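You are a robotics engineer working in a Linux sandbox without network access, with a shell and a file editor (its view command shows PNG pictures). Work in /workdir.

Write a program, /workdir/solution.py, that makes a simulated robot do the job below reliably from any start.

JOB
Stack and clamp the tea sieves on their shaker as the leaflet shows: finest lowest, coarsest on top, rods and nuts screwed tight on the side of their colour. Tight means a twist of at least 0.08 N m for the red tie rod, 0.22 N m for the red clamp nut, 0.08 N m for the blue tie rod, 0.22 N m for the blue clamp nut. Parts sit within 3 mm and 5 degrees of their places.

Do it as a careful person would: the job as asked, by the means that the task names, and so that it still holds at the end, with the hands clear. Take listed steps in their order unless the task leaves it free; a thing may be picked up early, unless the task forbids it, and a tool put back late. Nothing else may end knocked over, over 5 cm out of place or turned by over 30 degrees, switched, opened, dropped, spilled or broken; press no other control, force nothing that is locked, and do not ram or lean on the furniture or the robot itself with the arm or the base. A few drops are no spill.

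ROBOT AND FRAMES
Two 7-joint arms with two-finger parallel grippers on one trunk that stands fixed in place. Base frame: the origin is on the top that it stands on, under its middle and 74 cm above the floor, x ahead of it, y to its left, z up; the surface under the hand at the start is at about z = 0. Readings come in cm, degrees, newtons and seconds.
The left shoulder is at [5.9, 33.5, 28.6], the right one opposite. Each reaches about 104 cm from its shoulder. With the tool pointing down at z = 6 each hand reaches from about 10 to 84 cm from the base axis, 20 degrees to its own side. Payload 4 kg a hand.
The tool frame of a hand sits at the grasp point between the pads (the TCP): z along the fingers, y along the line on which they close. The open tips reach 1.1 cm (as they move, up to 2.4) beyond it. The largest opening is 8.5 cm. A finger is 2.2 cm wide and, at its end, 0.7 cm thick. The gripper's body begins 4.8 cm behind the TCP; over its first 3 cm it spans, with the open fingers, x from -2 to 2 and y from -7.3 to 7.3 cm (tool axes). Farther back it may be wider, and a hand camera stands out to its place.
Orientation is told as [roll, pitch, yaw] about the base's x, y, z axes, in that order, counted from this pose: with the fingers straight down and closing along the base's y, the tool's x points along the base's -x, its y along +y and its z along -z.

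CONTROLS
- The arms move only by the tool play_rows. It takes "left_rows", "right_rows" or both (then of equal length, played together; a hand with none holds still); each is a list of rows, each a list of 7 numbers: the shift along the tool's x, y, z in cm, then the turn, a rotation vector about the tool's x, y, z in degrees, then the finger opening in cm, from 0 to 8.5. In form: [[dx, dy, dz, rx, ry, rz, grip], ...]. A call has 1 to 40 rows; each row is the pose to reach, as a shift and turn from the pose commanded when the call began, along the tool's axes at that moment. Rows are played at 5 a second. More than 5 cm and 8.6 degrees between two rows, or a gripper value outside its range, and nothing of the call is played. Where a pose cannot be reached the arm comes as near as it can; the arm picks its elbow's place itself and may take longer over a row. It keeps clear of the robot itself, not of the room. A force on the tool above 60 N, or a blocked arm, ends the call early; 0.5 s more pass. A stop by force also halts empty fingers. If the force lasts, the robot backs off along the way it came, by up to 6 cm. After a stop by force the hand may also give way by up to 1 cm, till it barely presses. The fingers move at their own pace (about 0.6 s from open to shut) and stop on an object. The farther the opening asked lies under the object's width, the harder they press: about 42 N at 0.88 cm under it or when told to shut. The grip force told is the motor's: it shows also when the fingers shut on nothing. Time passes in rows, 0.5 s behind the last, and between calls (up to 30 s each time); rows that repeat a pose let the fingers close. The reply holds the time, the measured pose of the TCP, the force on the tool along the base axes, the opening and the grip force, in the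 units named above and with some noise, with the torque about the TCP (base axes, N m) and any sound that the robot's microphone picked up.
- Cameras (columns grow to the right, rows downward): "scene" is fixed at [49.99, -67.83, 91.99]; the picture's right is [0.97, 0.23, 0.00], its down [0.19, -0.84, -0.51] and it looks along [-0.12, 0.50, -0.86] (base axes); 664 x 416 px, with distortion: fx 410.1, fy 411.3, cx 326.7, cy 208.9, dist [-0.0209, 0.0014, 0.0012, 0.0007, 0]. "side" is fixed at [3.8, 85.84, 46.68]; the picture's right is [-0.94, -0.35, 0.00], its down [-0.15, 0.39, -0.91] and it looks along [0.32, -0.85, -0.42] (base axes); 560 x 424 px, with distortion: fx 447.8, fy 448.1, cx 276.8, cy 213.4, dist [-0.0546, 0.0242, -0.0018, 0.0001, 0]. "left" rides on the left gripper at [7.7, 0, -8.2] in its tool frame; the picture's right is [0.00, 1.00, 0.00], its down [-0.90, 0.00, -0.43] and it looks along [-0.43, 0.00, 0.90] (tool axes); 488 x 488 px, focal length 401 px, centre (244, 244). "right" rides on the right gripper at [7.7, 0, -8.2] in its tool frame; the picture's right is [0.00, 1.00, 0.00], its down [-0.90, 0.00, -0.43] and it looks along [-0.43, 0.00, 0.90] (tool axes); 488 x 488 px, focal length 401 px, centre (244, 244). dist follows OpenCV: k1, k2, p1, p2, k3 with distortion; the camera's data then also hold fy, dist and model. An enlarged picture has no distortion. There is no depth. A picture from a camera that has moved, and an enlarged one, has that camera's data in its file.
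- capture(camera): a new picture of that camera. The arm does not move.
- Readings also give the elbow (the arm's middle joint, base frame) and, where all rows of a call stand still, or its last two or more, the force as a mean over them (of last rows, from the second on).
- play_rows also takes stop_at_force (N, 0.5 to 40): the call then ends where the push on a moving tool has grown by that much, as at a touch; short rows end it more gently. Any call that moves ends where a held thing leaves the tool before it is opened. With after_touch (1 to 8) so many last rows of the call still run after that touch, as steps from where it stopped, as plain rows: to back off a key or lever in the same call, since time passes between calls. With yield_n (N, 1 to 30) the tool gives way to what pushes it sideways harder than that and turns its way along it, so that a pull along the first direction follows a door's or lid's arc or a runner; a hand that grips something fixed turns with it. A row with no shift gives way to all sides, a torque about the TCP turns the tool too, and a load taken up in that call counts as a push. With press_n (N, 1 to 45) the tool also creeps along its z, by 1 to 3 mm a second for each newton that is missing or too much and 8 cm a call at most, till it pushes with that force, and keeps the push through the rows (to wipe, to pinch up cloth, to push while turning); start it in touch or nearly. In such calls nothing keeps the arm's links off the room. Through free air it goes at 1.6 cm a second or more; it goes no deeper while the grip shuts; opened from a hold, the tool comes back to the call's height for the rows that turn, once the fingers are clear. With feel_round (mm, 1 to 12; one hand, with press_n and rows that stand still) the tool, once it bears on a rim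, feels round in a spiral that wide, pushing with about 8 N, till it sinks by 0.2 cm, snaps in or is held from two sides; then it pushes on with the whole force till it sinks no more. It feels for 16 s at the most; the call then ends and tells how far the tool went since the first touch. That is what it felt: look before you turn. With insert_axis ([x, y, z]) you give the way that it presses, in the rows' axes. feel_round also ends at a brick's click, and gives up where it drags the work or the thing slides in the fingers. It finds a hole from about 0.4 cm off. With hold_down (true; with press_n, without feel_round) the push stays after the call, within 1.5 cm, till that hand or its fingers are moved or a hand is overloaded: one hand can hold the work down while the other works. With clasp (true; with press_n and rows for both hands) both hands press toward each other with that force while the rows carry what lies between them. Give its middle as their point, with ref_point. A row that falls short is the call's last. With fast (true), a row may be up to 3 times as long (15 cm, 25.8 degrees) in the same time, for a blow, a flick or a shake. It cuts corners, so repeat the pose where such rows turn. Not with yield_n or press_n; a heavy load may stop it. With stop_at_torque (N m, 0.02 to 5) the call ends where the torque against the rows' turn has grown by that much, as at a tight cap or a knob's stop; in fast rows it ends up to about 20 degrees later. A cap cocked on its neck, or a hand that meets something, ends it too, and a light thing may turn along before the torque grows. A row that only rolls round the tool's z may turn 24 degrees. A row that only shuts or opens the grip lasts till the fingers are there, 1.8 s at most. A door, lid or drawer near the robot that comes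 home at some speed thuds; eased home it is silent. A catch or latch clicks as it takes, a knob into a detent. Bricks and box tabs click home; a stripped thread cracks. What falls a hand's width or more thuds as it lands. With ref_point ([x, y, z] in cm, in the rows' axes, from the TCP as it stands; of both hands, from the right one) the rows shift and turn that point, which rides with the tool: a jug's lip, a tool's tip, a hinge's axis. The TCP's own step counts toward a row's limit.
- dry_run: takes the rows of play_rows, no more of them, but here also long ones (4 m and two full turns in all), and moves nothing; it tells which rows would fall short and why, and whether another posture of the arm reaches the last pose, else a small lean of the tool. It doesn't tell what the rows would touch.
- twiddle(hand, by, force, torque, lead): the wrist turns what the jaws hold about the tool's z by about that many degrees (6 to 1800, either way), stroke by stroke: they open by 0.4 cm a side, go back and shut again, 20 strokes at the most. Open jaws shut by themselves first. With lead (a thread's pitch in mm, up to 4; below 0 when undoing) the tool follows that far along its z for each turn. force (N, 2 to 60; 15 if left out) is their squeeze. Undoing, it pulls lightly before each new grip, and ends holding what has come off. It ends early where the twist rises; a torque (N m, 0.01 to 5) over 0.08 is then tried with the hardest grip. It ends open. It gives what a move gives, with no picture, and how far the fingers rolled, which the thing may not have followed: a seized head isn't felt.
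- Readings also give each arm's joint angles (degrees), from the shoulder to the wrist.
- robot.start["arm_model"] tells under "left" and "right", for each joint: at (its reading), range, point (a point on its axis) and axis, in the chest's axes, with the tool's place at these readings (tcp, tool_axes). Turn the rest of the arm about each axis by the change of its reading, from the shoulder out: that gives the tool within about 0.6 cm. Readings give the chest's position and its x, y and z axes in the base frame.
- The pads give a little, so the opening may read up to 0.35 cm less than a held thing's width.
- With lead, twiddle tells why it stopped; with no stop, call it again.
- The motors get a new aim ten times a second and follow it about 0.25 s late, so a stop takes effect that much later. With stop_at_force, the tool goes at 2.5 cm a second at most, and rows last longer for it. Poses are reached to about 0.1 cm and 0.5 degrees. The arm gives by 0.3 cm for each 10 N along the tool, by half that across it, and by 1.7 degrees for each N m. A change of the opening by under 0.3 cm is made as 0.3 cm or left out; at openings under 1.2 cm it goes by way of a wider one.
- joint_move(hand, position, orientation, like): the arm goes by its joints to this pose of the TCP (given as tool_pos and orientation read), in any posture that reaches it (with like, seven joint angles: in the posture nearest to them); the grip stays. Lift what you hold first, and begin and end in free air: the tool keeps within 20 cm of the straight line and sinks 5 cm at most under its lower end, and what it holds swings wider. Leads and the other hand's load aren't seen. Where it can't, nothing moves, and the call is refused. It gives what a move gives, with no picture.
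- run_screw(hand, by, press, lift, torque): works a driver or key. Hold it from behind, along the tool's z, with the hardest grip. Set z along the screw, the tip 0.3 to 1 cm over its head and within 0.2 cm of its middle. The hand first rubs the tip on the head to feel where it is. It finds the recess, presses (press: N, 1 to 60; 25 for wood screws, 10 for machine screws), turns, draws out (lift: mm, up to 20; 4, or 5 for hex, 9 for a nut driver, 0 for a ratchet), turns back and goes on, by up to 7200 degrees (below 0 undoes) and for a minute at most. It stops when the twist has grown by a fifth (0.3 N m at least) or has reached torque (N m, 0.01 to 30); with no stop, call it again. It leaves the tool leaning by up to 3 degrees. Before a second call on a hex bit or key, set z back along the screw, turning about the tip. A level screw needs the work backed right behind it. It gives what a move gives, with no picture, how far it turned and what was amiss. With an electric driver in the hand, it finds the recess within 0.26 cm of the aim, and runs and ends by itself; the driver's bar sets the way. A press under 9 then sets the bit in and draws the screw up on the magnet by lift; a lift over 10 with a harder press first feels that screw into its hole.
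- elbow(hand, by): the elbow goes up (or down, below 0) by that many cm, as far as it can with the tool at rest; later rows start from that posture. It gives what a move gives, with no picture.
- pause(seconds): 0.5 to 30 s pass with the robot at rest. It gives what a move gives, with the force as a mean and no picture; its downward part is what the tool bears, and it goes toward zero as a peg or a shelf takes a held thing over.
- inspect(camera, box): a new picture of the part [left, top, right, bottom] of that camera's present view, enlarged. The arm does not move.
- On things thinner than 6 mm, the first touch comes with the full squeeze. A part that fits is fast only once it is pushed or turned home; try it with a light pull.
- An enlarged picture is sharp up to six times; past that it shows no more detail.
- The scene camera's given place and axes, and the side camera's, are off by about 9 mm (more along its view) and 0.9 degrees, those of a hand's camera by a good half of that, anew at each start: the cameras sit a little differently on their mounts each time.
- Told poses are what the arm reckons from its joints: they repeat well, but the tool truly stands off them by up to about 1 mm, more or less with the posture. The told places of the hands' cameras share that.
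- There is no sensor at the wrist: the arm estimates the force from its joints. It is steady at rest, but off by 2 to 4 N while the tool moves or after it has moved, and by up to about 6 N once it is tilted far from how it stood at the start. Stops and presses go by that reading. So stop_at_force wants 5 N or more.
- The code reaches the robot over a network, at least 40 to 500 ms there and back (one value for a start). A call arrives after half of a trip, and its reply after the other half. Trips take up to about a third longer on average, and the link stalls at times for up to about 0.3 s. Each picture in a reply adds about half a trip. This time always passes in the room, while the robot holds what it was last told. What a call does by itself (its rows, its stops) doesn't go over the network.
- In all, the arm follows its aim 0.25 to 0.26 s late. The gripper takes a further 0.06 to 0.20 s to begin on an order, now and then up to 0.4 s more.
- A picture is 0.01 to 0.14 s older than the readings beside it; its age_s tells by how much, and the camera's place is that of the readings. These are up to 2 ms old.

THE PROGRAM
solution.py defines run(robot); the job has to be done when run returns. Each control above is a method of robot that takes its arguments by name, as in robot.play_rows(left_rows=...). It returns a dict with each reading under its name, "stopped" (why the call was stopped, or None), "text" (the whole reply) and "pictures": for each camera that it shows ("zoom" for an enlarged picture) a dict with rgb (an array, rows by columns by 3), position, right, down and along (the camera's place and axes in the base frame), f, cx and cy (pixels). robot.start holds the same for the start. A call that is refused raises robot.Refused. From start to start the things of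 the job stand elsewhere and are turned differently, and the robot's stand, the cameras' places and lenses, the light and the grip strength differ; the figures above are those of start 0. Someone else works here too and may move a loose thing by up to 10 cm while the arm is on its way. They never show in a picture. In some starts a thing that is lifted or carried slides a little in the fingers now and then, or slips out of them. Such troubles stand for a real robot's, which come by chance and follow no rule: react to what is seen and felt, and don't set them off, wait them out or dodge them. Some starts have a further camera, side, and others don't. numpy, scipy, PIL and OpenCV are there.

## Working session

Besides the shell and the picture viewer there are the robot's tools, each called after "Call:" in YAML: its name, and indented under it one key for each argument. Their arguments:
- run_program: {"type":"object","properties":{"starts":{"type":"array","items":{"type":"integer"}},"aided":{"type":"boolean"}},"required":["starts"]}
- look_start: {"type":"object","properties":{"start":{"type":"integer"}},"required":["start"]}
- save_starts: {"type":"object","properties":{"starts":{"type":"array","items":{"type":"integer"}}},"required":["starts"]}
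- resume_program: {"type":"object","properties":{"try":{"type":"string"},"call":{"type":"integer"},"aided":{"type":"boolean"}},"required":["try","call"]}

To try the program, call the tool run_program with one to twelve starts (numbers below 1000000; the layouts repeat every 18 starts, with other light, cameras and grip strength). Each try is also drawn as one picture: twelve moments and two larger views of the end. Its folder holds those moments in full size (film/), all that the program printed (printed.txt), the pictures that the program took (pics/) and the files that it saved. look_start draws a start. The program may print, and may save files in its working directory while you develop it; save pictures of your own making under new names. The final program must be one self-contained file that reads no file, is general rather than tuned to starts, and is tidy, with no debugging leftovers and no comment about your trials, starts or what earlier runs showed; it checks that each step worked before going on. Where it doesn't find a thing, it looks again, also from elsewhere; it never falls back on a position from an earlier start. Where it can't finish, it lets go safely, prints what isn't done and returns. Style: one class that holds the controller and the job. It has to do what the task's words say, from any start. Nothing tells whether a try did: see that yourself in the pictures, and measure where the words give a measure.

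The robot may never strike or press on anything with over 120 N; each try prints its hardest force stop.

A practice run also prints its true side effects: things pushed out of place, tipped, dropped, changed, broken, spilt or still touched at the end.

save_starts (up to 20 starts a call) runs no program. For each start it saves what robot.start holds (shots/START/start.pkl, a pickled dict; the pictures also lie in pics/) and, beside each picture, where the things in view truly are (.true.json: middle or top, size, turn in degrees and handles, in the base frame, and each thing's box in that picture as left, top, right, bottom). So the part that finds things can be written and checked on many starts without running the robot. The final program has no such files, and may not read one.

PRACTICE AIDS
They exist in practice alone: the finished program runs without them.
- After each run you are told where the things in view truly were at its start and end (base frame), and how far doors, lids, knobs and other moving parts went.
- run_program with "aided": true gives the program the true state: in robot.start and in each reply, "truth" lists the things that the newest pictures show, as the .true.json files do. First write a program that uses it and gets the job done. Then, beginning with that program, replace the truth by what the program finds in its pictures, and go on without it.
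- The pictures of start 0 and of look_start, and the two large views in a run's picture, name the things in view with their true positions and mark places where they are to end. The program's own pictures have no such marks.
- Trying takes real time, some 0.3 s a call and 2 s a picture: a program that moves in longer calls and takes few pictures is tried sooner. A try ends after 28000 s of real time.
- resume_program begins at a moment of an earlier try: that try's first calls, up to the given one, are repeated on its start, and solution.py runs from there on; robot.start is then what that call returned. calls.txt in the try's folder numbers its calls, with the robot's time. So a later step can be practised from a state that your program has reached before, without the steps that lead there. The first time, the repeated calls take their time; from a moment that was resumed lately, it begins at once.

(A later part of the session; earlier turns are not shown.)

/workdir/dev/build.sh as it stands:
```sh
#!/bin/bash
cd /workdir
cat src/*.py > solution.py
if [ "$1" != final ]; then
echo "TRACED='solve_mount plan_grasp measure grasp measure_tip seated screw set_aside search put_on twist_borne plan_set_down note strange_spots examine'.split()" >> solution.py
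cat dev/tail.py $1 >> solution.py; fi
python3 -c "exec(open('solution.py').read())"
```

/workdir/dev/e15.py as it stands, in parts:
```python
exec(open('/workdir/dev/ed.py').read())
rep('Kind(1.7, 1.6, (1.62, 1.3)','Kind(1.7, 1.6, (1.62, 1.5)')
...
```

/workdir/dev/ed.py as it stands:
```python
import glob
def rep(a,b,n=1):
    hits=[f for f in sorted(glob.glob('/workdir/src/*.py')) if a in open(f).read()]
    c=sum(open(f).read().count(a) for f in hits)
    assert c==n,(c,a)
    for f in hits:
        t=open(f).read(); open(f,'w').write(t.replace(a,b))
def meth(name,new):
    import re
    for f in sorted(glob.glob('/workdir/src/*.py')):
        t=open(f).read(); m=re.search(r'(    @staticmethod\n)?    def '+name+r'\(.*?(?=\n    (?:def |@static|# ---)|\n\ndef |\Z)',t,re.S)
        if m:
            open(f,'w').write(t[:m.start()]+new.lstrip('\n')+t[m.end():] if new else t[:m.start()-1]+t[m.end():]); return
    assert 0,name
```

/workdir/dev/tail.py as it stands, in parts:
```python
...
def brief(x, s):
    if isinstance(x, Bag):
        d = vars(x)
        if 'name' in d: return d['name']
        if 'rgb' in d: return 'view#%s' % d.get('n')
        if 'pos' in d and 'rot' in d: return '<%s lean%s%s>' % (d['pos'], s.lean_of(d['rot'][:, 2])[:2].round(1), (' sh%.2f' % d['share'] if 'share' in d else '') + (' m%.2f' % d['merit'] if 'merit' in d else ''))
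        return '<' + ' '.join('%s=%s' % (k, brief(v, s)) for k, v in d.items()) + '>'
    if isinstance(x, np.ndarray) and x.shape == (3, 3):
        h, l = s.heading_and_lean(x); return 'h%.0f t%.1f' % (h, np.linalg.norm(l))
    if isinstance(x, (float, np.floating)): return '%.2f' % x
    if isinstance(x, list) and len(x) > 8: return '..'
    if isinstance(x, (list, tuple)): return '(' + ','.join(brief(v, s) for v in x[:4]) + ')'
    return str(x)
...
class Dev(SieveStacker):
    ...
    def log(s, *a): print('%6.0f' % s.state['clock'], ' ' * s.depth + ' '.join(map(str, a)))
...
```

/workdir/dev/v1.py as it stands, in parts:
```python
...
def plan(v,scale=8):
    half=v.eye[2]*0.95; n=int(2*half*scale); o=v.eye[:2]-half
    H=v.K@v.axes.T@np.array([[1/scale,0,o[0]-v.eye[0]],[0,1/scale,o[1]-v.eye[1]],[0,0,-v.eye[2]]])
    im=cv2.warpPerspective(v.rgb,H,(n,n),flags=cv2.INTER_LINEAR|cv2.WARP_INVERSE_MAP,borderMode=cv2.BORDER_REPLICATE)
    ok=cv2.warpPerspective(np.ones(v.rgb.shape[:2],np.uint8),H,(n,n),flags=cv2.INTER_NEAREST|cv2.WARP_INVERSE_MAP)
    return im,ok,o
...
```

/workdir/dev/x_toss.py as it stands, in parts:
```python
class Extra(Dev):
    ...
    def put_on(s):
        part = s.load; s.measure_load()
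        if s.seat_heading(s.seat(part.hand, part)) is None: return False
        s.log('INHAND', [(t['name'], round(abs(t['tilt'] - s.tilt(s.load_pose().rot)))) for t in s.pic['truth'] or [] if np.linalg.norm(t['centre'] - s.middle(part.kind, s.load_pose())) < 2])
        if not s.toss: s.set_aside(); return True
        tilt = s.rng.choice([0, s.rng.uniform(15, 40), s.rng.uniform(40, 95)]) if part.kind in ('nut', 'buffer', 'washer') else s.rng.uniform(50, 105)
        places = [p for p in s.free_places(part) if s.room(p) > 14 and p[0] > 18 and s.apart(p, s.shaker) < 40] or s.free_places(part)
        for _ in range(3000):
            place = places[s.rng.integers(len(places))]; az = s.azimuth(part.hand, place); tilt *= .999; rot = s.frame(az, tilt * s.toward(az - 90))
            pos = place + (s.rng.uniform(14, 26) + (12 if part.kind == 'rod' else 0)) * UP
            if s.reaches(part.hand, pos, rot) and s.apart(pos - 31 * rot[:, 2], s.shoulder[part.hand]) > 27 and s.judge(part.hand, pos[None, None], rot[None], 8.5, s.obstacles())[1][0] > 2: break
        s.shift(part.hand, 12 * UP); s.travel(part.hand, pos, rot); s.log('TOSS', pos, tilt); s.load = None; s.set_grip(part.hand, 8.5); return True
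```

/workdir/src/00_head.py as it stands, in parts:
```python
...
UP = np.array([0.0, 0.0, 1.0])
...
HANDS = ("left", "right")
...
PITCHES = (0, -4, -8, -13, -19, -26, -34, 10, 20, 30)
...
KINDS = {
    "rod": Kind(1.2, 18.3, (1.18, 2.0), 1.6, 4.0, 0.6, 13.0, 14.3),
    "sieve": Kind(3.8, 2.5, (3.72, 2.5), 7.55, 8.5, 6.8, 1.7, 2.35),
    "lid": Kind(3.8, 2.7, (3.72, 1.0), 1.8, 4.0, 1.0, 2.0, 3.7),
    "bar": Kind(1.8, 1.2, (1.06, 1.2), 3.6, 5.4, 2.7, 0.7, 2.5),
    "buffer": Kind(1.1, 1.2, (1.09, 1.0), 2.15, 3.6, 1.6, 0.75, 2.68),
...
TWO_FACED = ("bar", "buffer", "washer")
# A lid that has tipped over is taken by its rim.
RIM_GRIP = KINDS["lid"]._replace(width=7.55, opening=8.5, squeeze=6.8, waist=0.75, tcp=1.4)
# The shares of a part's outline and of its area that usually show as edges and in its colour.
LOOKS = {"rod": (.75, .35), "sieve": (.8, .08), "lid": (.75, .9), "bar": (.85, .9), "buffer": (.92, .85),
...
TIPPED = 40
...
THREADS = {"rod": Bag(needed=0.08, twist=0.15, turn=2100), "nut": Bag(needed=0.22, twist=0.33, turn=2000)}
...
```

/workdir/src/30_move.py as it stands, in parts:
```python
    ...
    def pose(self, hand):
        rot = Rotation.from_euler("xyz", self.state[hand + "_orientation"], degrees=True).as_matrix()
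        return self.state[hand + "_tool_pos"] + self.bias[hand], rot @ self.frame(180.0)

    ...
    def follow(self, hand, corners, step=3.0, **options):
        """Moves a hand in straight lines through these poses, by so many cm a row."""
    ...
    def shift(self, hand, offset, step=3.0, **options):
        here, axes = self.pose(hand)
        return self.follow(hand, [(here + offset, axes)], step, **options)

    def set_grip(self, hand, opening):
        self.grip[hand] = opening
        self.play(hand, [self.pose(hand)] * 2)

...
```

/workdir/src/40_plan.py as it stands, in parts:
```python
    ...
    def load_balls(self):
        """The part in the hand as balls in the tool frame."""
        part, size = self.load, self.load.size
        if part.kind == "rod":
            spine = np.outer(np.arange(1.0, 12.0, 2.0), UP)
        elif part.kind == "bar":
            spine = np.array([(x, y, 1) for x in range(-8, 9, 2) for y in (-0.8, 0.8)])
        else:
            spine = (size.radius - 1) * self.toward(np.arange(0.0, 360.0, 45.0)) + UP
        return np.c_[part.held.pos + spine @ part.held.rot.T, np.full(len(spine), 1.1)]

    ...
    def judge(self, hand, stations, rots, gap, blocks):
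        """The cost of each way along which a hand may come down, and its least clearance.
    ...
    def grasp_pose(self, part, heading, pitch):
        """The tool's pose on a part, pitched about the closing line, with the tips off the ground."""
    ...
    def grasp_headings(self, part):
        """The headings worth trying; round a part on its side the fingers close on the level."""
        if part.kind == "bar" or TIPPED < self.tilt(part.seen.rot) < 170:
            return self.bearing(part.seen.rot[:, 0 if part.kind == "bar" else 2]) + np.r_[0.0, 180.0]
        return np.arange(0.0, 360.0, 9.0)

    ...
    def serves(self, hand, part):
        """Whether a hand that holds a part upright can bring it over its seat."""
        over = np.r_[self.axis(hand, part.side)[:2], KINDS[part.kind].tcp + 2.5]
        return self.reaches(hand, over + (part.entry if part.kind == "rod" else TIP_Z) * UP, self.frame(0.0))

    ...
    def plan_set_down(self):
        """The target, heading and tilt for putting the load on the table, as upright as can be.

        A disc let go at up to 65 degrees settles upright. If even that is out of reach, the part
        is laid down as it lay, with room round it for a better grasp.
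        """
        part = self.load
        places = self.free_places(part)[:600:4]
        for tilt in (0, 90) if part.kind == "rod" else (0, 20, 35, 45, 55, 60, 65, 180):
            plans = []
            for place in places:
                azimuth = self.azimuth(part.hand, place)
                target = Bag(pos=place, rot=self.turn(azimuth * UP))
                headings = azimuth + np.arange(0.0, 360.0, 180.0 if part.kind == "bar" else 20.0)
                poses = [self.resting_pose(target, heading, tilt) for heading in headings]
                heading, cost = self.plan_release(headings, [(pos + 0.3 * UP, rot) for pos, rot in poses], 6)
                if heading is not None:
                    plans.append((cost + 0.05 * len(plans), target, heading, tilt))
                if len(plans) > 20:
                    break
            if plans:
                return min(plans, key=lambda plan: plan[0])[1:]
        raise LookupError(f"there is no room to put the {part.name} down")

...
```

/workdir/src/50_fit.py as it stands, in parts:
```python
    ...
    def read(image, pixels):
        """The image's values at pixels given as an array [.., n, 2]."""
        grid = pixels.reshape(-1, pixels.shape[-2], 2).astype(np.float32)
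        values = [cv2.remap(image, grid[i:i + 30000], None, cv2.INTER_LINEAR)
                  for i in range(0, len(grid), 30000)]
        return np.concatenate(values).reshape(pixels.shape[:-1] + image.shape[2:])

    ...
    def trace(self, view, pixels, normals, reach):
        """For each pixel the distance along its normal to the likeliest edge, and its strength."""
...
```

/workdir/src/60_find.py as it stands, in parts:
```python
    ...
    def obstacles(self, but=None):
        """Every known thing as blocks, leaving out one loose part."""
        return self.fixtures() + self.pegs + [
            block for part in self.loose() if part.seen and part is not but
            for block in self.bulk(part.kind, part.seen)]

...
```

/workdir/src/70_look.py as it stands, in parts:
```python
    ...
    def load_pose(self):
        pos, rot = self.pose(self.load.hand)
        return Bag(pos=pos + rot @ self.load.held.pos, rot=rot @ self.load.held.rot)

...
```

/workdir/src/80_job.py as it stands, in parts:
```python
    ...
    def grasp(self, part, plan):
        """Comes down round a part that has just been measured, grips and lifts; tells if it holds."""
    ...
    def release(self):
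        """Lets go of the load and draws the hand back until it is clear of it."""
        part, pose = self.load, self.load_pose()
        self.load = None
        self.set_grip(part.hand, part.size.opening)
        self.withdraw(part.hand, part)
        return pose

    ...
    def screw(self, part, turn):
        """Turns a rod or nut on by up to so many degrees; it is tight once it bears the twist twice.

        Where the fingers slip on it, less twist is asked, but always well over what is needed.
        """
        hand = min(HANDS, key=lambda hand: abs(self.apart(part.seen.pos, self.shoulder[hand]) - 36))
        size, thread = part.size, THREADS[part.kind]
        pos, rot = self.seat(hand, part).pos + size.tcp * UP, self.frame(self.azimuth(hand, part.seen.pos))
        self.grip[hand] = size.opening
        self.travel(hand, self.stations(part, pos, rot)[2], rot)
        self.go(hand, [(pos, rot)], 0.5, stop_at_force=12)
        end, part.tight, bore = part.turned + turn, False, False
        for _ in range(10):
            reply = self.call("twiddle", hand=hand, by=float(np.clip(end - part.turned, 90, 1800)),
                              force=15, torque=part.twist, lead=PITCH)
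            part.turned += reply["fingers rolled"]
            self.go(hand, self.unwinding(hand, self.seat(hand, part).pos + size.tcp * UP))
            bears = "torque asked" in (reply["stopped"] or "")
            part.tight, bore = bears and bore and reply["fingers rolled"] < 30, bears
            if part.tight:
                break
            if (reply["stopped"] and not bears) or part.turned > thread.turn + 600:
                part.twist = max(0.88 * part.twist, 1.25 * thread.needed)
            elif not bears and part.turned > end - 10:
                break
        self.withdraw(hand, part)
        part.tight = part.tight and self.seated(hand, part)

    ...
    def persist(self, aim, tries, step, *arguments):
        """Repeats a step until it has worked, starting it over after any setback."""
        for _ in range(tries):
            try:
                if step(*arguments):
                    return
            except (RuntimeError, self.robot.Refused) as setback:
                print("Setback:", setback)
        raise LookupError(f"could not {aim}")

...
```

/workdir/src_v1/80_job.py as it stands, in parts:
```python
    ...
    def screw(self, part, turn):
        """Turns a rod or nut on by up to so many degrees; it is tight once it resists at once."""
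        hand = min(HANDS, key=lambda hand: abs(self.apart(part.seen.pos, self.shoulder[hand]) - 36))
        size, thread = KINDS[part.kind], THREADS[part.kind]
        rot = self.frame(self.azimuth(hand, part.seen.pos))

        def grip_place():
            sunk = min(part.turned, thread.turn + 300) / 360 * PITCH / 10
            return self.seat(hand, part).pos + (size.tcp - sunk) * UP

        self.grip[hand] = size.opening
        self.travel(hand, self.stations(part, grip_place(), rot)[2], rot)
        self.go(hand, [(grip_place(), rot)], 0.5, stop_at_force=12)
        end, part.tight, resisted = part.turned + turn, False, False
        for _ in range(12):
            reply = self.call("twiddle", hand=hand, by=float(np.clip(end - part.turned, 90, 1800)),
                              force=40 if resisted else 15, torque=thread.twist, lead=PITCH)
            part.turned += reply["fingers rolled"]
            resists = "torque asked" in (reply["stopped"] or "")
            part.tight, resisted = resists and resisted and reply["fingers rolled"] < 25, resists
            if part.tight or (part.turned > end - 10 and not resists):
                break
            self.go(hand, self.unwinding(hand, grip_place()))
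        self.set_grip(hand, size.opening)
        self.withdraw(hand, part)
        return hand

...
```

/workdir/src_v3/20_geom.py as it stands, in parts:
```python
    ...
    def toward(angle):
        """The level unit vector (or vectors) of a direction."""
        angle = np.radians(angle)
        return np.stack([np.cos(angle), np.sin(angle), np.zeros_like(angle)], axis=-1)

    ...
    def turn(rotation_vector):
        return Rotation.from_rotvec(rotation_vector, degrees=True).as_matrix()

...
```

View /workdir/dev/m1.png

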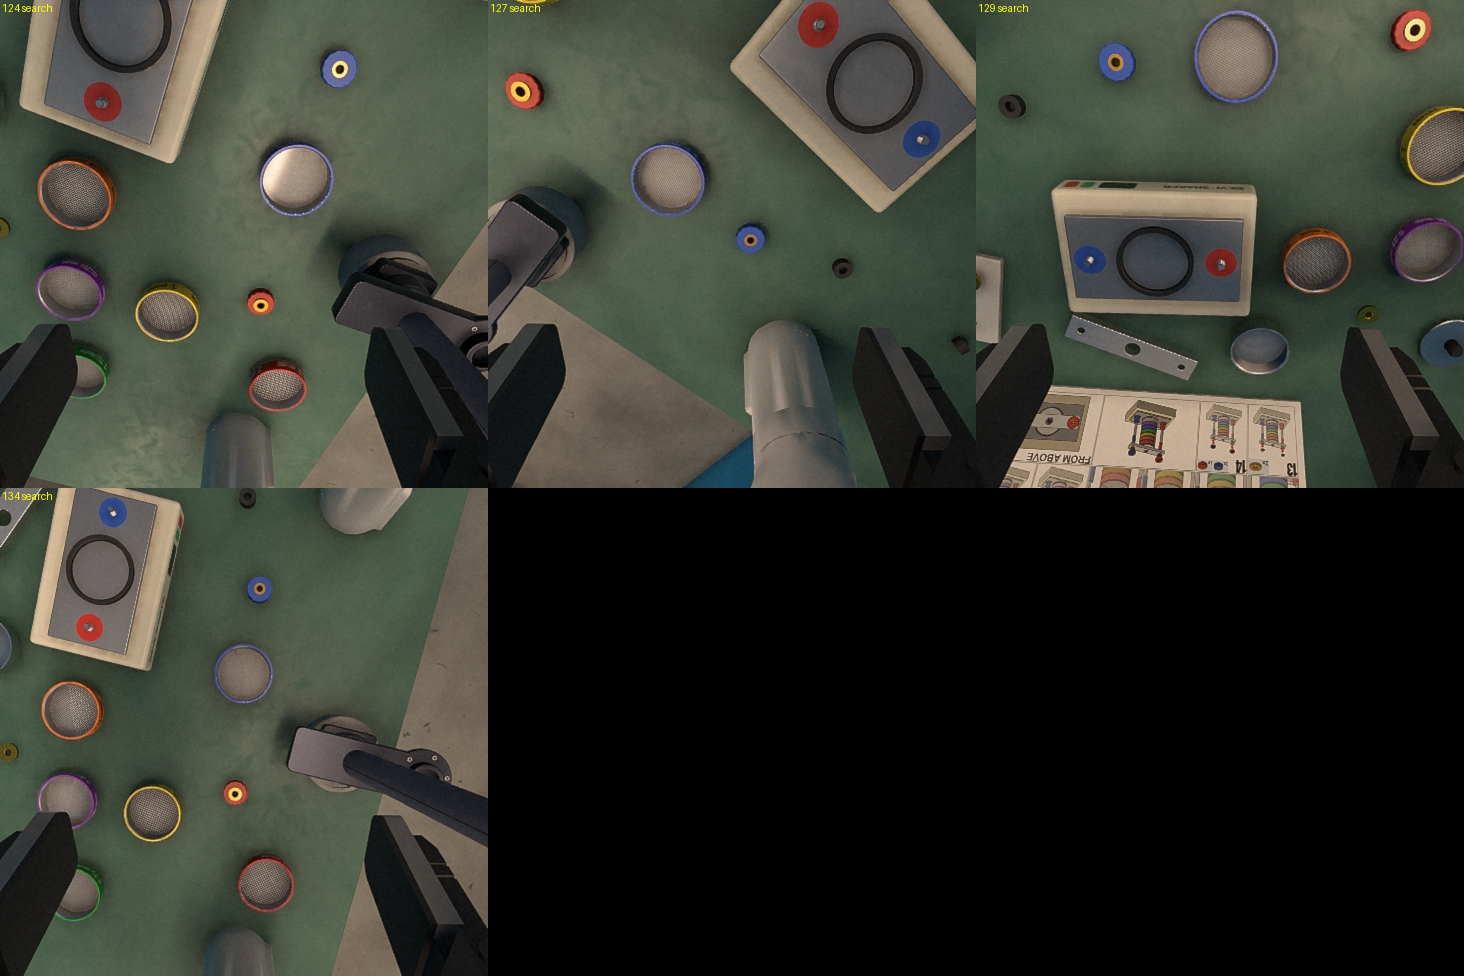

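View /workdir/dev/m.png

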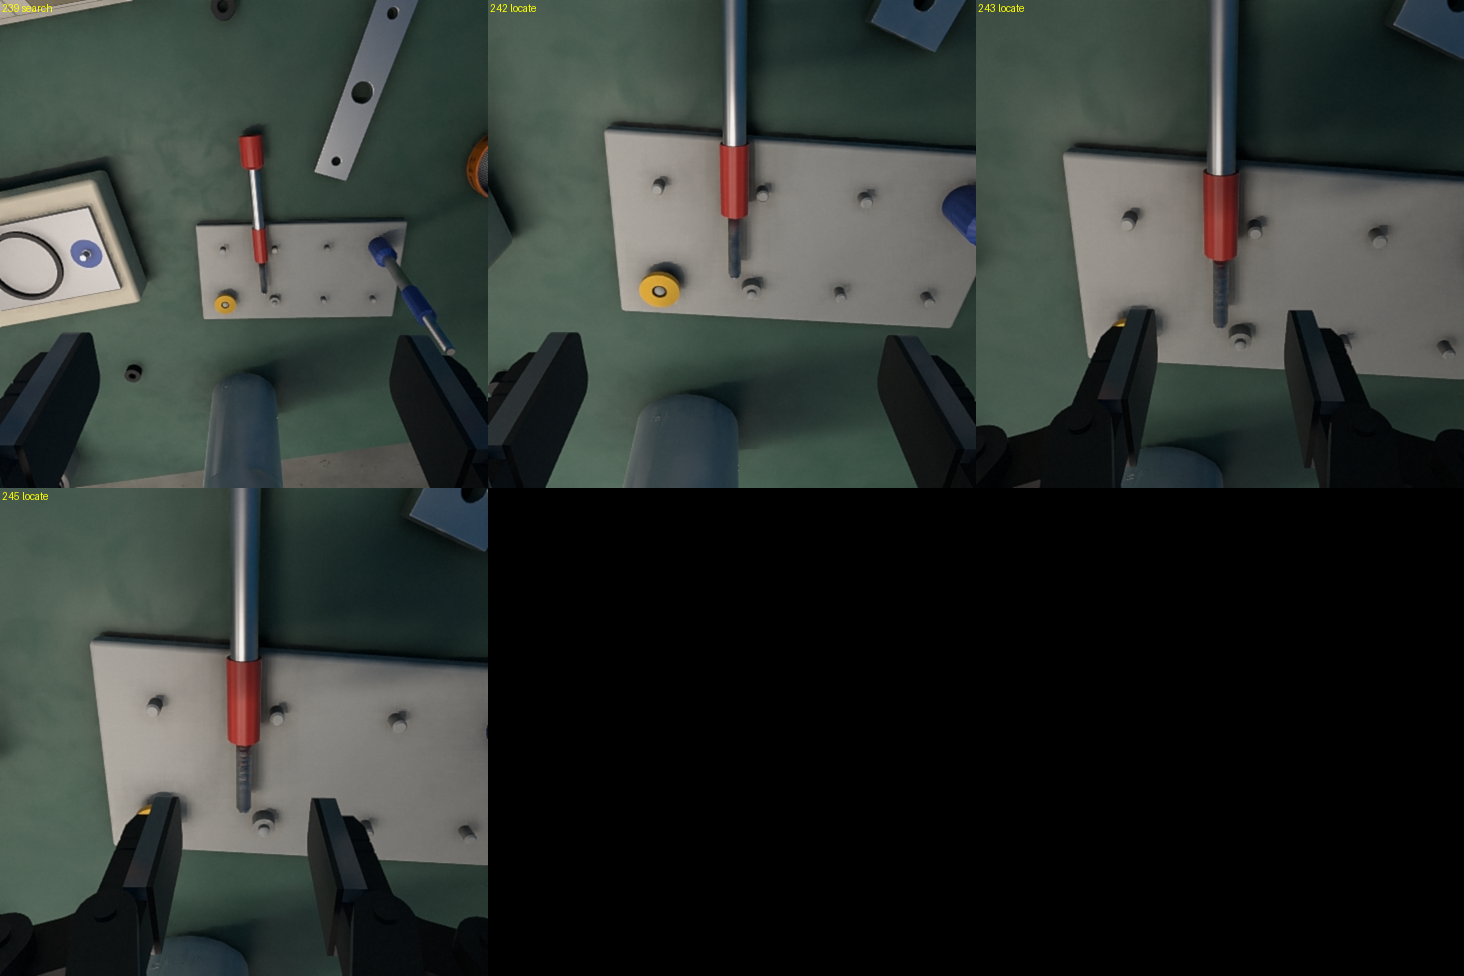

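```bash
cd /workdir; cat src/50_fit.py; cat src/*.py | awk '{n=length($0); if(n>120)a++; else if(n>110)b++; else if(n>100)c++} END{print a,b,c}'
```

```text
    # ------------------------------------------------------------------ pictures and outlines

    def make_view(self, hand, picture, gap):
        """A picture with the pose of the hand that took it."""
        left, _, right = np.linalg.svd(np.array([picture[k] for k in ("right", "down", "along")]).T
                                       @ EYE_AXES.T)
        rot = left @ right
        lens = np.array([[picture["f"], 0, picture["cx"] - 0.5],
                         [0, picture["f"], picture["cy"] - 0.5], [0, 0, 1]])
        view = Bag(hand=hand, rgb=np.asarray(picture["rgb"], np.float32), lens=lens, gap=gap,
                   tool_rot=rot, tool_pos=np.array(picture["position"], float) - rot @ EYE)
        return self.mounted(view, self.mount[hand])

    def mounted(self, view, mount):
        """Sets a view's camera pose from the shift and turn of the camera on its mount."""
        view.eye = view.tool_pos + view.tool_rot @ (EYE + mount[:3])
        view.axes = view.tool_rot @ self.turn(mount[3:]) @ EYE_AXES
        return view

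    @staticmethod
    def project(view, points):
        rays = (points - view.eye) @ (view.axes @ view.lens.T)
        return rays[..., :2] / np.maximum(rays[..., 2:], 0.5)

    @staticmethod
    def cast(view, pixels, height):
        """Where the rays through these pixels meet a level plane."""
        rays = np.c_[pixels, np.ones(len(pixels))] @ (view.axes @ np.linalg.inv(view.lens)).T
        return view.eye + rays * ((height - view.eye[2]) / rays[:, 2:])

    @staticmethod
    def read(image, pixels):
        """The image's values at pixels given as an array [.., n, 2]."""
        grid = pixels.reshape(-1, pixels.shape[-2], 2).astype(np.float32)
        values = [cv2.remap(image, grid[i:i + 30000], None, cv2.INTER_LINEAR)
                  for i in range(0, len(grid), 30000)]
        return np.concatenate(values).reshape(pixels.shape[:-1] + image.shape[2:])

    def in_sight(self, view, points, border=3):
        """Which points fall inside the picture and are not behind the fingers."""
        pixels = self.project(view, points)
        size = np.array(view.rgb.shape[1::-1])
        seen = np.all((pixels > border) & (pixels < size - 1 - border), axis=-1)
        eye = (view.eye - view.tool_pos) @ view.tool_rot
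        rays = (points - view.eye) @ view.tool_rot + 1e-9
        half, tip = view.gap / 2 - 0.08, self.finger_reach(view.gap) + 0.08
        for wide, thick, end in ((1.2, 0.9, tip), (1.2, 1.6, tip - 0.5), (2.1, 3.6, tip - 3.8)):
            for side in (-1, 1):
                a = (np.array([-wide, side * half, -6.0]) - eye) / rays
                b = (np.array([wide, side * (half + thick), end]) - eye) / rays
                enter, leave = np.minimum(a, b).max(-1), np.maximum(a, b).min(-1)
                seen &= ~((enter < leave) & (enter < 1) & (leave > 0))
        return seen

    def solid(self, kind, points):
        """Which points, in a part's own frame, lie inside its material."""
        x, y, z = np.moveaxis(points, -1, 0)
        if kind in SLABS:
            long, wide, thick, holes = SLABS[kind]
            inside = (abs(x) < long - .02) & (abs(y) < wide - .02) & (z > .02) & (z < thick - .02)
            for place, radius in holes:
                inside &= np.hypot(x - place, y) > radius + .02
            return inside
        if kind not in self.sections:
            grid = np.zeros((2000, 500), np.uint8)
            corners = np.round(np.array(SECTIONS[kind]) * 100 + (0, 50)).astype(np.int32)
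            self.sections[kind] = cv2.erode(cv2.fillPoly(grid, [corners], 1), np.ones((5, 5))) > 0
        return self.sections[kind][np.clip(z * 100 + 50.5, 0, 1999).astype(int),
                                   np.minimum(np.hypot(x, y) * 100 + 0.5, 499).astype(int)]

    def outline(self, view, kind, pos, rot):
        """Points and tangents, in the part's frame, of the edges that a view shows of a part."""
        eye = (view.eye - pos) @ rot
        rings, lines = [], []
        if kind in SLABS:
            long, wide, thick, holes = SLABS[kind]
            rings = [((place, 0, thick), radius) for place, radius in holes]
            corners = np.array([(long, wide), (-long, wide), (-long, -wide), (long, -wide)])
            lines = [(np.r_[corners[i - 1], z], np.r_[corners[i], z])
                     for i in range(4) for z in (0, thick)]
        else:
            section = SECTIONS[kind]
            rings = [((0, 0, z), radius) for radius, z in section if radius > 0]
            for (radius, z), (next_radius, next_z) in zip(section, section[1:]):
                if radius == next_radius and z > next_z + 0.5 and np.hypot(*eye[:2]) > radius + 2:
                    spread = np.degrees(np.arccos(radius / np.hypot(*eye[:2])))
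                    for flank in radius * self.toward(self.bearing(eye) + np.r_[-spread, spread]):
                        lines.append((flank + z * UP, flank + next_z * UP))
        points, tangents = [], []
        for middle, radius in rings:
            angles = np.linspace(0, 360, int(24 + 14 * radius), endpoint=False)
            points.append(middle + radius * self.toward(angles))
            tangents.append(self.toward(angles + 90))
        for start, end in lines:
            length = np.linalg.norm(end - start)
            points.append(np.linspace(start, end, int(3 + length / 0.35))[1:-1])
            tangents.append(np.tile((end - start) / length, (len(points[-1]), 1)))
        points, tangents = np.concatenate(points), np.concatenate(tangents)
        rays = (eye - points) / np.linalg.norm(eye - points, axis=1, keepdims=True)
        steps = np.linspace(0.2, 4.3 if kind == "rod" else 2.2, 40)[:, None, None] ** 2
        seen = ~self.solid(kind, points + steps * rays).any(0)
        seen &= self.in_sight(view, pos + points @ rot.T)
        return points[seen], tangents[seen]

    def draw(self, view, edges, pos, rot):
        """The pixels of a part's edge points and the edges' normals there."""
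        points, tangents = edges
        pixels = self.project(view, pos + points @ rot.T)
        along = self.project(view, pos + (points + 0.01 * tangents) @ rot.T) - pixels
        along /= np.linalg.norm(along, axis=1, keepdims=True) + 1e-12
        return pixels, along[:, ::-1] * (1, -1)

    @staticmethod
    def edge_field(rgb, blur):
        """Each pixel's edge direction, as cosine and sine of twice its angle, fading where flat."""
        shade = cv2.GaussianBlur(np.log(rgb + 25), (0, 0), blur)
        dx = cv2.Sobel(shade, cv2.CV_32F, 1, 0, scale=blur / 8)
        dy = cv2.Sobel(shade, cv2.CV_32F, 0, 1, scale=blur / 8)
        xx, yy, xy = (dx * dx).sum(2), (dy * dy).sum(2), (dx * dy).sum(2)
        near = cv2.GaussianBlur(xx + yy, (0, 0), 2 * blur)
        return np.dstack([xx - yy, 2 * xy]) / (0.5 * (xx + yy + near) + 0.035 ** 2)[..., None]

    def slide(self, view, kind, pos, rot, span, plane):
        """Shifts a pose in a plane, by up to span, to where its outline meets most edges."""
        edges = self.outline(view, kind, pos, rot)
        if len(edges[0]) < 12:
            return 0.0, pos
        points = pos + edges[0] @ rot.T
        scale = view.lens[0, 0] / max((points.mean(0) - view.eye) @ view.axes[:, 2], 1.0)
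        step = max(1, round(span * scale / 22))
        fields = vars(view).setdefault("fields", {})
        if step not in fields:
            fields[step] = self.edge_field(view.rgb, max(1.0, 0.8 * step))
        _, normals = self.draw(view, edges, pos, rot)
        count = int(span * scale / step + 1)
        shifts = step / scale * np.mgrid[-count:count + 1, -count:count + 1].reshape(2, -1).T @ plane
        wanted = np.c_[normals[:, 0] ** 2 - normals[:, 1] ** 2, 2 * normals.prod(1)]
        found = self.read(fields[step], self.project(view, shifts[:, None] + points))
        match = found.reshape(len(shifts), -1) @ wanted.ravel() / len(points)
        return match.max(), pos + shifts[match.argmax()]

    def trace(self, view, pixels, normals, reach):
        """For each pixel the distance along its normal to the likeliest edge, and its strength."""
        if not hasattr(view, "shade"):
            view.shade = cv2.GaussianBlur(np.sqrt(view.rgb + 10), (0, 0), 0.9)
        steps = np.arange(-np.ceil(reach) - 2, np.ceil(reach) + 2.1, 0.5)
        across = pixels[:, None] + steps[:, None] * normals[:, None]
        along = (normals[:, ::-1] * (1, -1))[:, None]
        profile = sum(self.read(view.shade, across + k * along) for k in (-1.5, 0, 1.5)) / 3
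        slope = np.linalg.norm(ndimage.gaussian_filter1d(profile, 1.2, axis=1, order=1), axis=2) * 2
        before, here, after = slope[:, 2:-4], slope[:, 3:-3], slope[:, 4:-2]
        steps = steps[3:-3]
        merit = here / (here + 0.25) * np.exp(-0.7 * (steps / reach) ** 2)
        merit *= (here >= before) & (here > after)
        pick = np.arange(len(pixels)), merit.argmax(1)
        bend = np.minimum(before[pick] - 2 * here[pick] + after[pick], -1e-6)
        offsets = steps[pick[1]] + 0.25 * np.clip((before[pick] - after[pick]) / bend, -1, 1)
        return offsets, here[pick] * (merit[pick] > 0)

    def refine(self, view, kind, pos, rot, slack, about=None):
        """Pulls an outline onto the picture's edges.

        slack is how far the pose may stray from its first value (or from the place `about`): along
        x, y and z and round them. Returns the pose and the share of the outline that is borne out.
        """
        edges = self.outline(view, kind, pos, rot)
        if len(edges[0]) < 12:
            return Bag(pos=pos, rot=rot, share=0.0, size=0)
        pivot = edges[0].mean(0) * UP
        first_rot, first = rot, (pos if about is None else about) + rot @ pivot
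        scale = view.lens[0, 0] / max((first - view.eye) @ view.axes[:, 2], 1.0)
        grain = max(0.7, 0.015 * scale)

        def posed(change):
            turned = self.turn(change[3:]) @ first_rot
            return first + change[:3] - turned @ pivot, turned

        change = np.r_[pos + rot @ pivot - first, 0, 0, 0]
        stiffness = np.diag(1.0 / np.square(slack))
        for reach in grain * np.array([5, 4, 3, 3, 2, 2]):
            edges = self.outline(view, kind, *posed(change))
            if len(edges[0]) < 12:
                return Bag(pos=pos, rot=rot, share=0.0, size=0)
            pixels, normals = self.draw(view, edges, *posed(change))
            offsets, strength = self.trace(view, pixels, normals, reach)
            slopes = np.array([((self.draw(view, edges, *posed(change + nudge))[0] - pixels)
                                * normals).sum(1) for nudge in np.eye(6) * 0.01]).T * 100
            trust = strength ** 2 / (strength ** 2 + 0.1 ** 2)
            step = np.zeros(6)
            for _ in range(4):
                misses = offsets - slopes @ step
                weights = trust / (1 + (misses / (0.35 * reach)) ** 2) / (3 * grain) ** 2
                step = np.linalg.solve(slopes.T * weights @ slopes + stiffness,
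                                       slopes.T @ (weights * offsets) - stiffness @ change)
            change += step
        pos, rot = posed(change)
        return Bag(pos=pos, rot=rot, share=np.mean(trust * (abs(misses) < 1.2 * grain)), size=len(trust))

    def fits(self, view, kind, guesses, span, slack, keep):
        """The poses of a part that the most promising of several guessed poses lead to."""
        plane = LEVEL[np.argsort(slack[:3])[1:]]
        starts = [(*self.slide(view, kind, pos, rot, span, plane), pos, rot) for pos, rot in guesses]
        for _, shifted, pos, rot in sorted(starts, key=lambda start: -start[0])[:keep]:
            yield self.refine(view, kind, shifted, rot, slack, about=pos)

    def fit(self, view, kind, guesses, span, slack, keep=3):
        return max(self.fits(view, kind, guesses, span, slack, keep), key=lambda found: found.share)

    @staticmethod
    def shrunk(view, factor):
        """A coarser copy of a view."""
        side = int(len(view.rgb) * np.clip(factor, 0.1, 1))
        lens = view.lens.copy()
        lens[:2] = (lens[:2] + (0, 0, 0.5)) * side / len(view.rgb) - (0, 0, 0.5)
        return Bag(rgb=cv2.resize(view.rgb, (side, side), interpolation=cv2.INTER_AREA), lens=lens,
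                   **{key: vars(view)[key] for key in ("gap", "tool_pos", "tool_rot", "eye", "axes")})

    def fit_roughly(self, view, kind, guesses, span, slack=(4, 4, 2, 20, 20, 20)):
        """The best pose that very rough guesses lead to, on ever finer copies of the view."""
        scale = view.lens[0, 0] / np.linalg.norm(guesses[0][0] - view.eye)
        fineness = 7 if kind in LONG else 20 / KINDS[kind].radius
        for keep, kept in ((16, 6), (6, 3), (3, 1)):
            found = sorted(self.fits(self.shrunk(view, fineness / scale), kind, guesses, span, slack, keep),
                           key=lambda pose: -pose.share * pose.size ** 0.4 * (1 if pose.rot[2, 2] > -0.7 else 0.9))
            guesses, span, fineness = [(pose.pos, pose.rot) for pose in found[:kept]], 0.2, 2.2 * fineness
        return found[0]

    def solve_mount(self, views, middle, angle, mount):
        """The camera's mount and the shaker's place that best explain the colour marks seen."""
        sightings = []
        for view in views:
            for side in (1, -1):
                stud = middle + side * STUD_REACH * self.toward(angle)
                found = self.fit(view, "mark", [(stud, LEVEL)], 1.6, (5, 5, 1, .01, .01, .01))
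                edges = self.outline(view, "mark", found.pos, LEVEL)
                if found.share > 0.6 and len(edges[0]) > 30:
                    pixels, normals = self.draw(view, edges, found.pos, LEVEL)
                    offsets, _ = self.trace(view, pixels, normals, 1.5)
                    sightings.append((view, side, pixels + offsets[:, None] * normals))

        def misses(values):
            result = [values[:6] * 0.02]
            for view, side, pixels in sightings:
                stud = np.r_[values[6:8], PLATE_Z] + side * STUD_REACH * self.toward(values[8])
                rim = self.cast(self.mounted(view, values[:6]), pixels, PLATE_Z)
                result.append(np.linalg.norm(rim - stud, axis=1) - values[9])
            return np.concatenate(result)

        best = least_squares(misses, np.r_[mount, middle[:2], angle, MARK_RADIUS],
                             loss="soft_l1", f_scale=0.05)
        best = least_squares(misses, best.x, loss="cauchy", f_scale=0.04)
        agreeing = np.sum(abs(best.fun[6:]) < 0.08) / 47
        return Bag(mount=best.x[:6], middle=np.r_[best.x[6:8], PLATE_Z], angle=best.x[8],
                   marks=agreeing, spread=np.median(abs(best.fun)))

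    @staticmethod
    def finger_reach(gap):
        """How far the finger tips stand beyond the TCP at an opening."""
        return 2.4 - 5.715 + np.sqrt(5.715 ** 2 - (gap / 2 - 0.55) ** 2)

1 13 88
```

```bash
cd /workdir; cp -r src src_v4; cat > dev/e16.py <<'EOF'
exec(open('/workdir/dev/ed.py').read())
rep('''# A lid that has tipped over is taken by its rim.
RIM_GRIP = KINDS["lid"]._replace(width=7.55, opening=8.5, squeeze=6.8, waist=0.75, tcp=1.4)
''','''# Once they have tipped over, the lid is taken by its rim, and a rod by its sleeve or its shaft.
RIM_GRIP = KINDS["lid"]._replace(width=7.55, opening=8.5, squeeze=6.8, waist=0.75, tcp=1.4)
TIPPED_GRIPS = {
    "lid": [RIM_GRIP],
    "rod": [KINDS["rod"]._replace(width=width, squeeze=width - 1, waist=waist, tcp=waist + 1.3)
            for width, waist in ((1.6, 13.0), (1.6, 11.0), (1.2, 8.0), (1.2, 5.5))],
}
''')
meth('plan_grasp','''
    def grasp_plans(self, part, hand):
        """All the ways in which a hand might take a part by its present grip, each with its cost."""
        size, tilt, blocks = part.size, self.tilt(part.seen.rot), self.obstacles(part)
        tipped = tilt > TIPPED
        ways = [(heading, pitch) for heading in self.grasp_headings(part)
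                for pitch in (range(-180, 180, 5) if tipped else PITCHES) if abs(abs(pitch) - tilt) < 75]
        poses = [self.grasp_pose(part, *way) for way in ways]
        stations = np.array([self.stations(part, *pose) for pose in poses])
        rots = np.array([rot for _, rot in poses])
        costs, gaps = self.judge(hand, stations, rots, size.opening, blocks)
        if tipped:
            costs = np.maximum(costs, self.judge(hand, stations[:, :1], rots, size.width, blocks)[0])
        costs += 0.4 * abs(size.waist - KINDS[part.kind].waist)
        detour = 0 if tipped or self.serves(hand, part) else 4
        for (heading, pitch), cost, gap, rot in zip(ways, costs, gaps, rots):
            cost += max(detour, min(abs(pitch) * (0.25 if part.kind == "sieve" else 0.04), 1.2))
            cost += 0.04 * abs(pitch) + 0.15 * max(abs(pitch - 10) - 45, 0) + 0.02 * self.tilt(-rot)
            cost += sum(3 if np.trace(tried.rot.T @ rot) > 2.7 else 0.5
                        for tried in part.failed_grasps if (tried.hand, tried.size) == (hand, size))
            yield Bag(hand=hand, heading=heading, pitch=pitch, rot=rot, size=size, cost=cost, gap=gap)

    def plan_grasp(self, part):
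        """The best hand, grip, heading and pitch with which to take a part."""
        special = TIPPED_GRIPS if self.tilt(part.seen.rot) > TIPPED else {}
        plans = []
        for size in special.get(part.kind, [KINDS[part.kind]]):
            part.size = size
            plans += [plan for hand in HANDS for plan in self.grasp_plans(part, hand)]
        best = min(plans, key=lambda plan: plan.cost)
        if best.cost == np.inf:
            raise RuntimeError(f"the {part.name} is out of reach")
        part.size = best.size
        return best
''')
rep('spine = np.outer(np.arange(1.0, 12.0, 2.0), UP)','spine = np.outer(np.arange(1.0, size.height, 2.0), UP)')
rep('size, thread = part.size, THREADS[part.kind]','size, thread = KINDS[part.kind], THREADS[part.kind]')
rep('''        A disc let go at up to 65 degrees settles upright. If even that is out of reach, the part
        is laid down as it lay, with room round it for a better grasp.''','''        A disc let go at up to 65 degrees settles upright. If even that is out of reach, the part
        is stood on its edge or laid down as it lay, with room round it for a better grasp.''')
rep('(0, 20, 35, 45, 55, 60, 65, 180)','(0, 20, 35, 45, 55, 60, 65, 90, 180)')
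rep('''lean

\n    @staticmethod
    def apart''','''lean

    @staticmethod
    def apart''')
rep('''        self.load = None
''' + '','''        self.load = None
''',2)
rep('except (RuntimeError, self.robot.Refused) as setback:','except (RuntimeError, ValueError, IndexError, self.robot.Refused) as setback:')
EOF
python3 dev/e16.py; sed -i "s/if isinstance(x, Bag):/if isinstance(x, Kind): return 'w%.1f' % x.waist\n    if isinstance(x, Bag):/" dev/tail.py
cat > dev/x_toss2.py <<'EOF'
EOF
sed -e 's/((13, 3), (15, 5), (11, 3), (9, 2), (3 + int(s.rng.integers(6)), 2), (10, 2), (int(s.rng.integers(2)), 2))/((0, 2), (1, 2), (15, 4), (16, 4))/' -e 's/> 2600: return/> 1900: return/' dev/x_toss.py > dev/x_toss2.py
python3 - <<'EOF'
t=open('/workdir/dev/x_toss2.py').read()
t=t.replace("""        tilt = s.rng.choice([0,""","""        if part.kind == 'rod' and s.tilt(s.load_pose().rot) < 20 and s.apart(s.pose(part.hand)[0], s.board) < 13:
            pos, rot = s.pose(part.hand); rot = s.turn(s.rng.uniform(6, 14) * s.toward(s.rng.uniform(0, 360))) @ rot
            s.follow(part.hand, [(pos + 5 * UP + np.r_[s.rng.uniform(-2, 2, 2), 0], rot)]); s.log('TOSS', pos, 0); s.load = None; s.set_grip(part.hand, 6); s.shift(part.hand, 5 * UP); return True
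        tilt = s.rng.choice([s.rng.uniform(60, 110),""")
open('/workdir/dev/x_toss2.py','w').write(t)
EOF
dev/build.sh dev/x_toss2.py; cat dev/ts.py; grep -n "nut call" runs/024_start0/log.txt | head
```

```text
import sys,re,glob
for d in sorted(glob.glob('/workdir/runs/'+sys.argv[1])):
    print('##',d.split('/')[-1]); out=[]; last=None
    for l in open(d+'/log.txt'):
        w=l.split()
        if '=====' in l:
            name=l.split('=====')[1].split('call')[0].strip()
            if name!=last: out.append('\n%s @%s:'%(name,w[0]))
            last=name
        elif ' TOSS' in l or ' DROP' in l: out.append('\n   toss@%s(%s)'%(w[0],w[-1].split('.')[0]))
        elif ' TRUTH' in l:
            x='T'+'/'.join(re.findall(r'\], (\d+)\)',l))
            if out[-1]!=x: out.append(x)
        elif ' note ' in l and 'sh' in l.split('lean')[1]:
            a,b=map(float,re.search(r'lean\[(.*?)\]',l).group(1).split()); out.append('n%.0f,%s'%((a*a+b*b)**.5,re.search(r' m([\d.]+)',l).group(1)))
        elif re.search(r'\d grasp ',l): out.append('g%s%s'%(re.search(r'pitch=(\S+)',l).group(1),'+' if 'True' in l else '!' if 'RAISED' in l else 'x'))
        elif 'plan_set_down' in l: out.append('sd'+l.strip().split(',')[-1][:-1][:40])
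        elif 'INHAND' in l: out.append('H'+'/'.join(re.findall(r', (\d+)\)',l)))
        elif re.search(r'\d seated',l): out.append('SEAT'+w[-1][0])
        elif l.startswith('Setback') or 'FAILED' in l or 'Error' in l and 'Lookup' not in l:
            x='['+l.strip().replace('Setback: ','').replace('the ','')[:50]+']'
            if x not in out[-2:]: out.append(x)
    for l in ' '.join(out).split('\n'): print(l[:int(sys.argv[2]) if len(sys.argv)>2 else 260])
```

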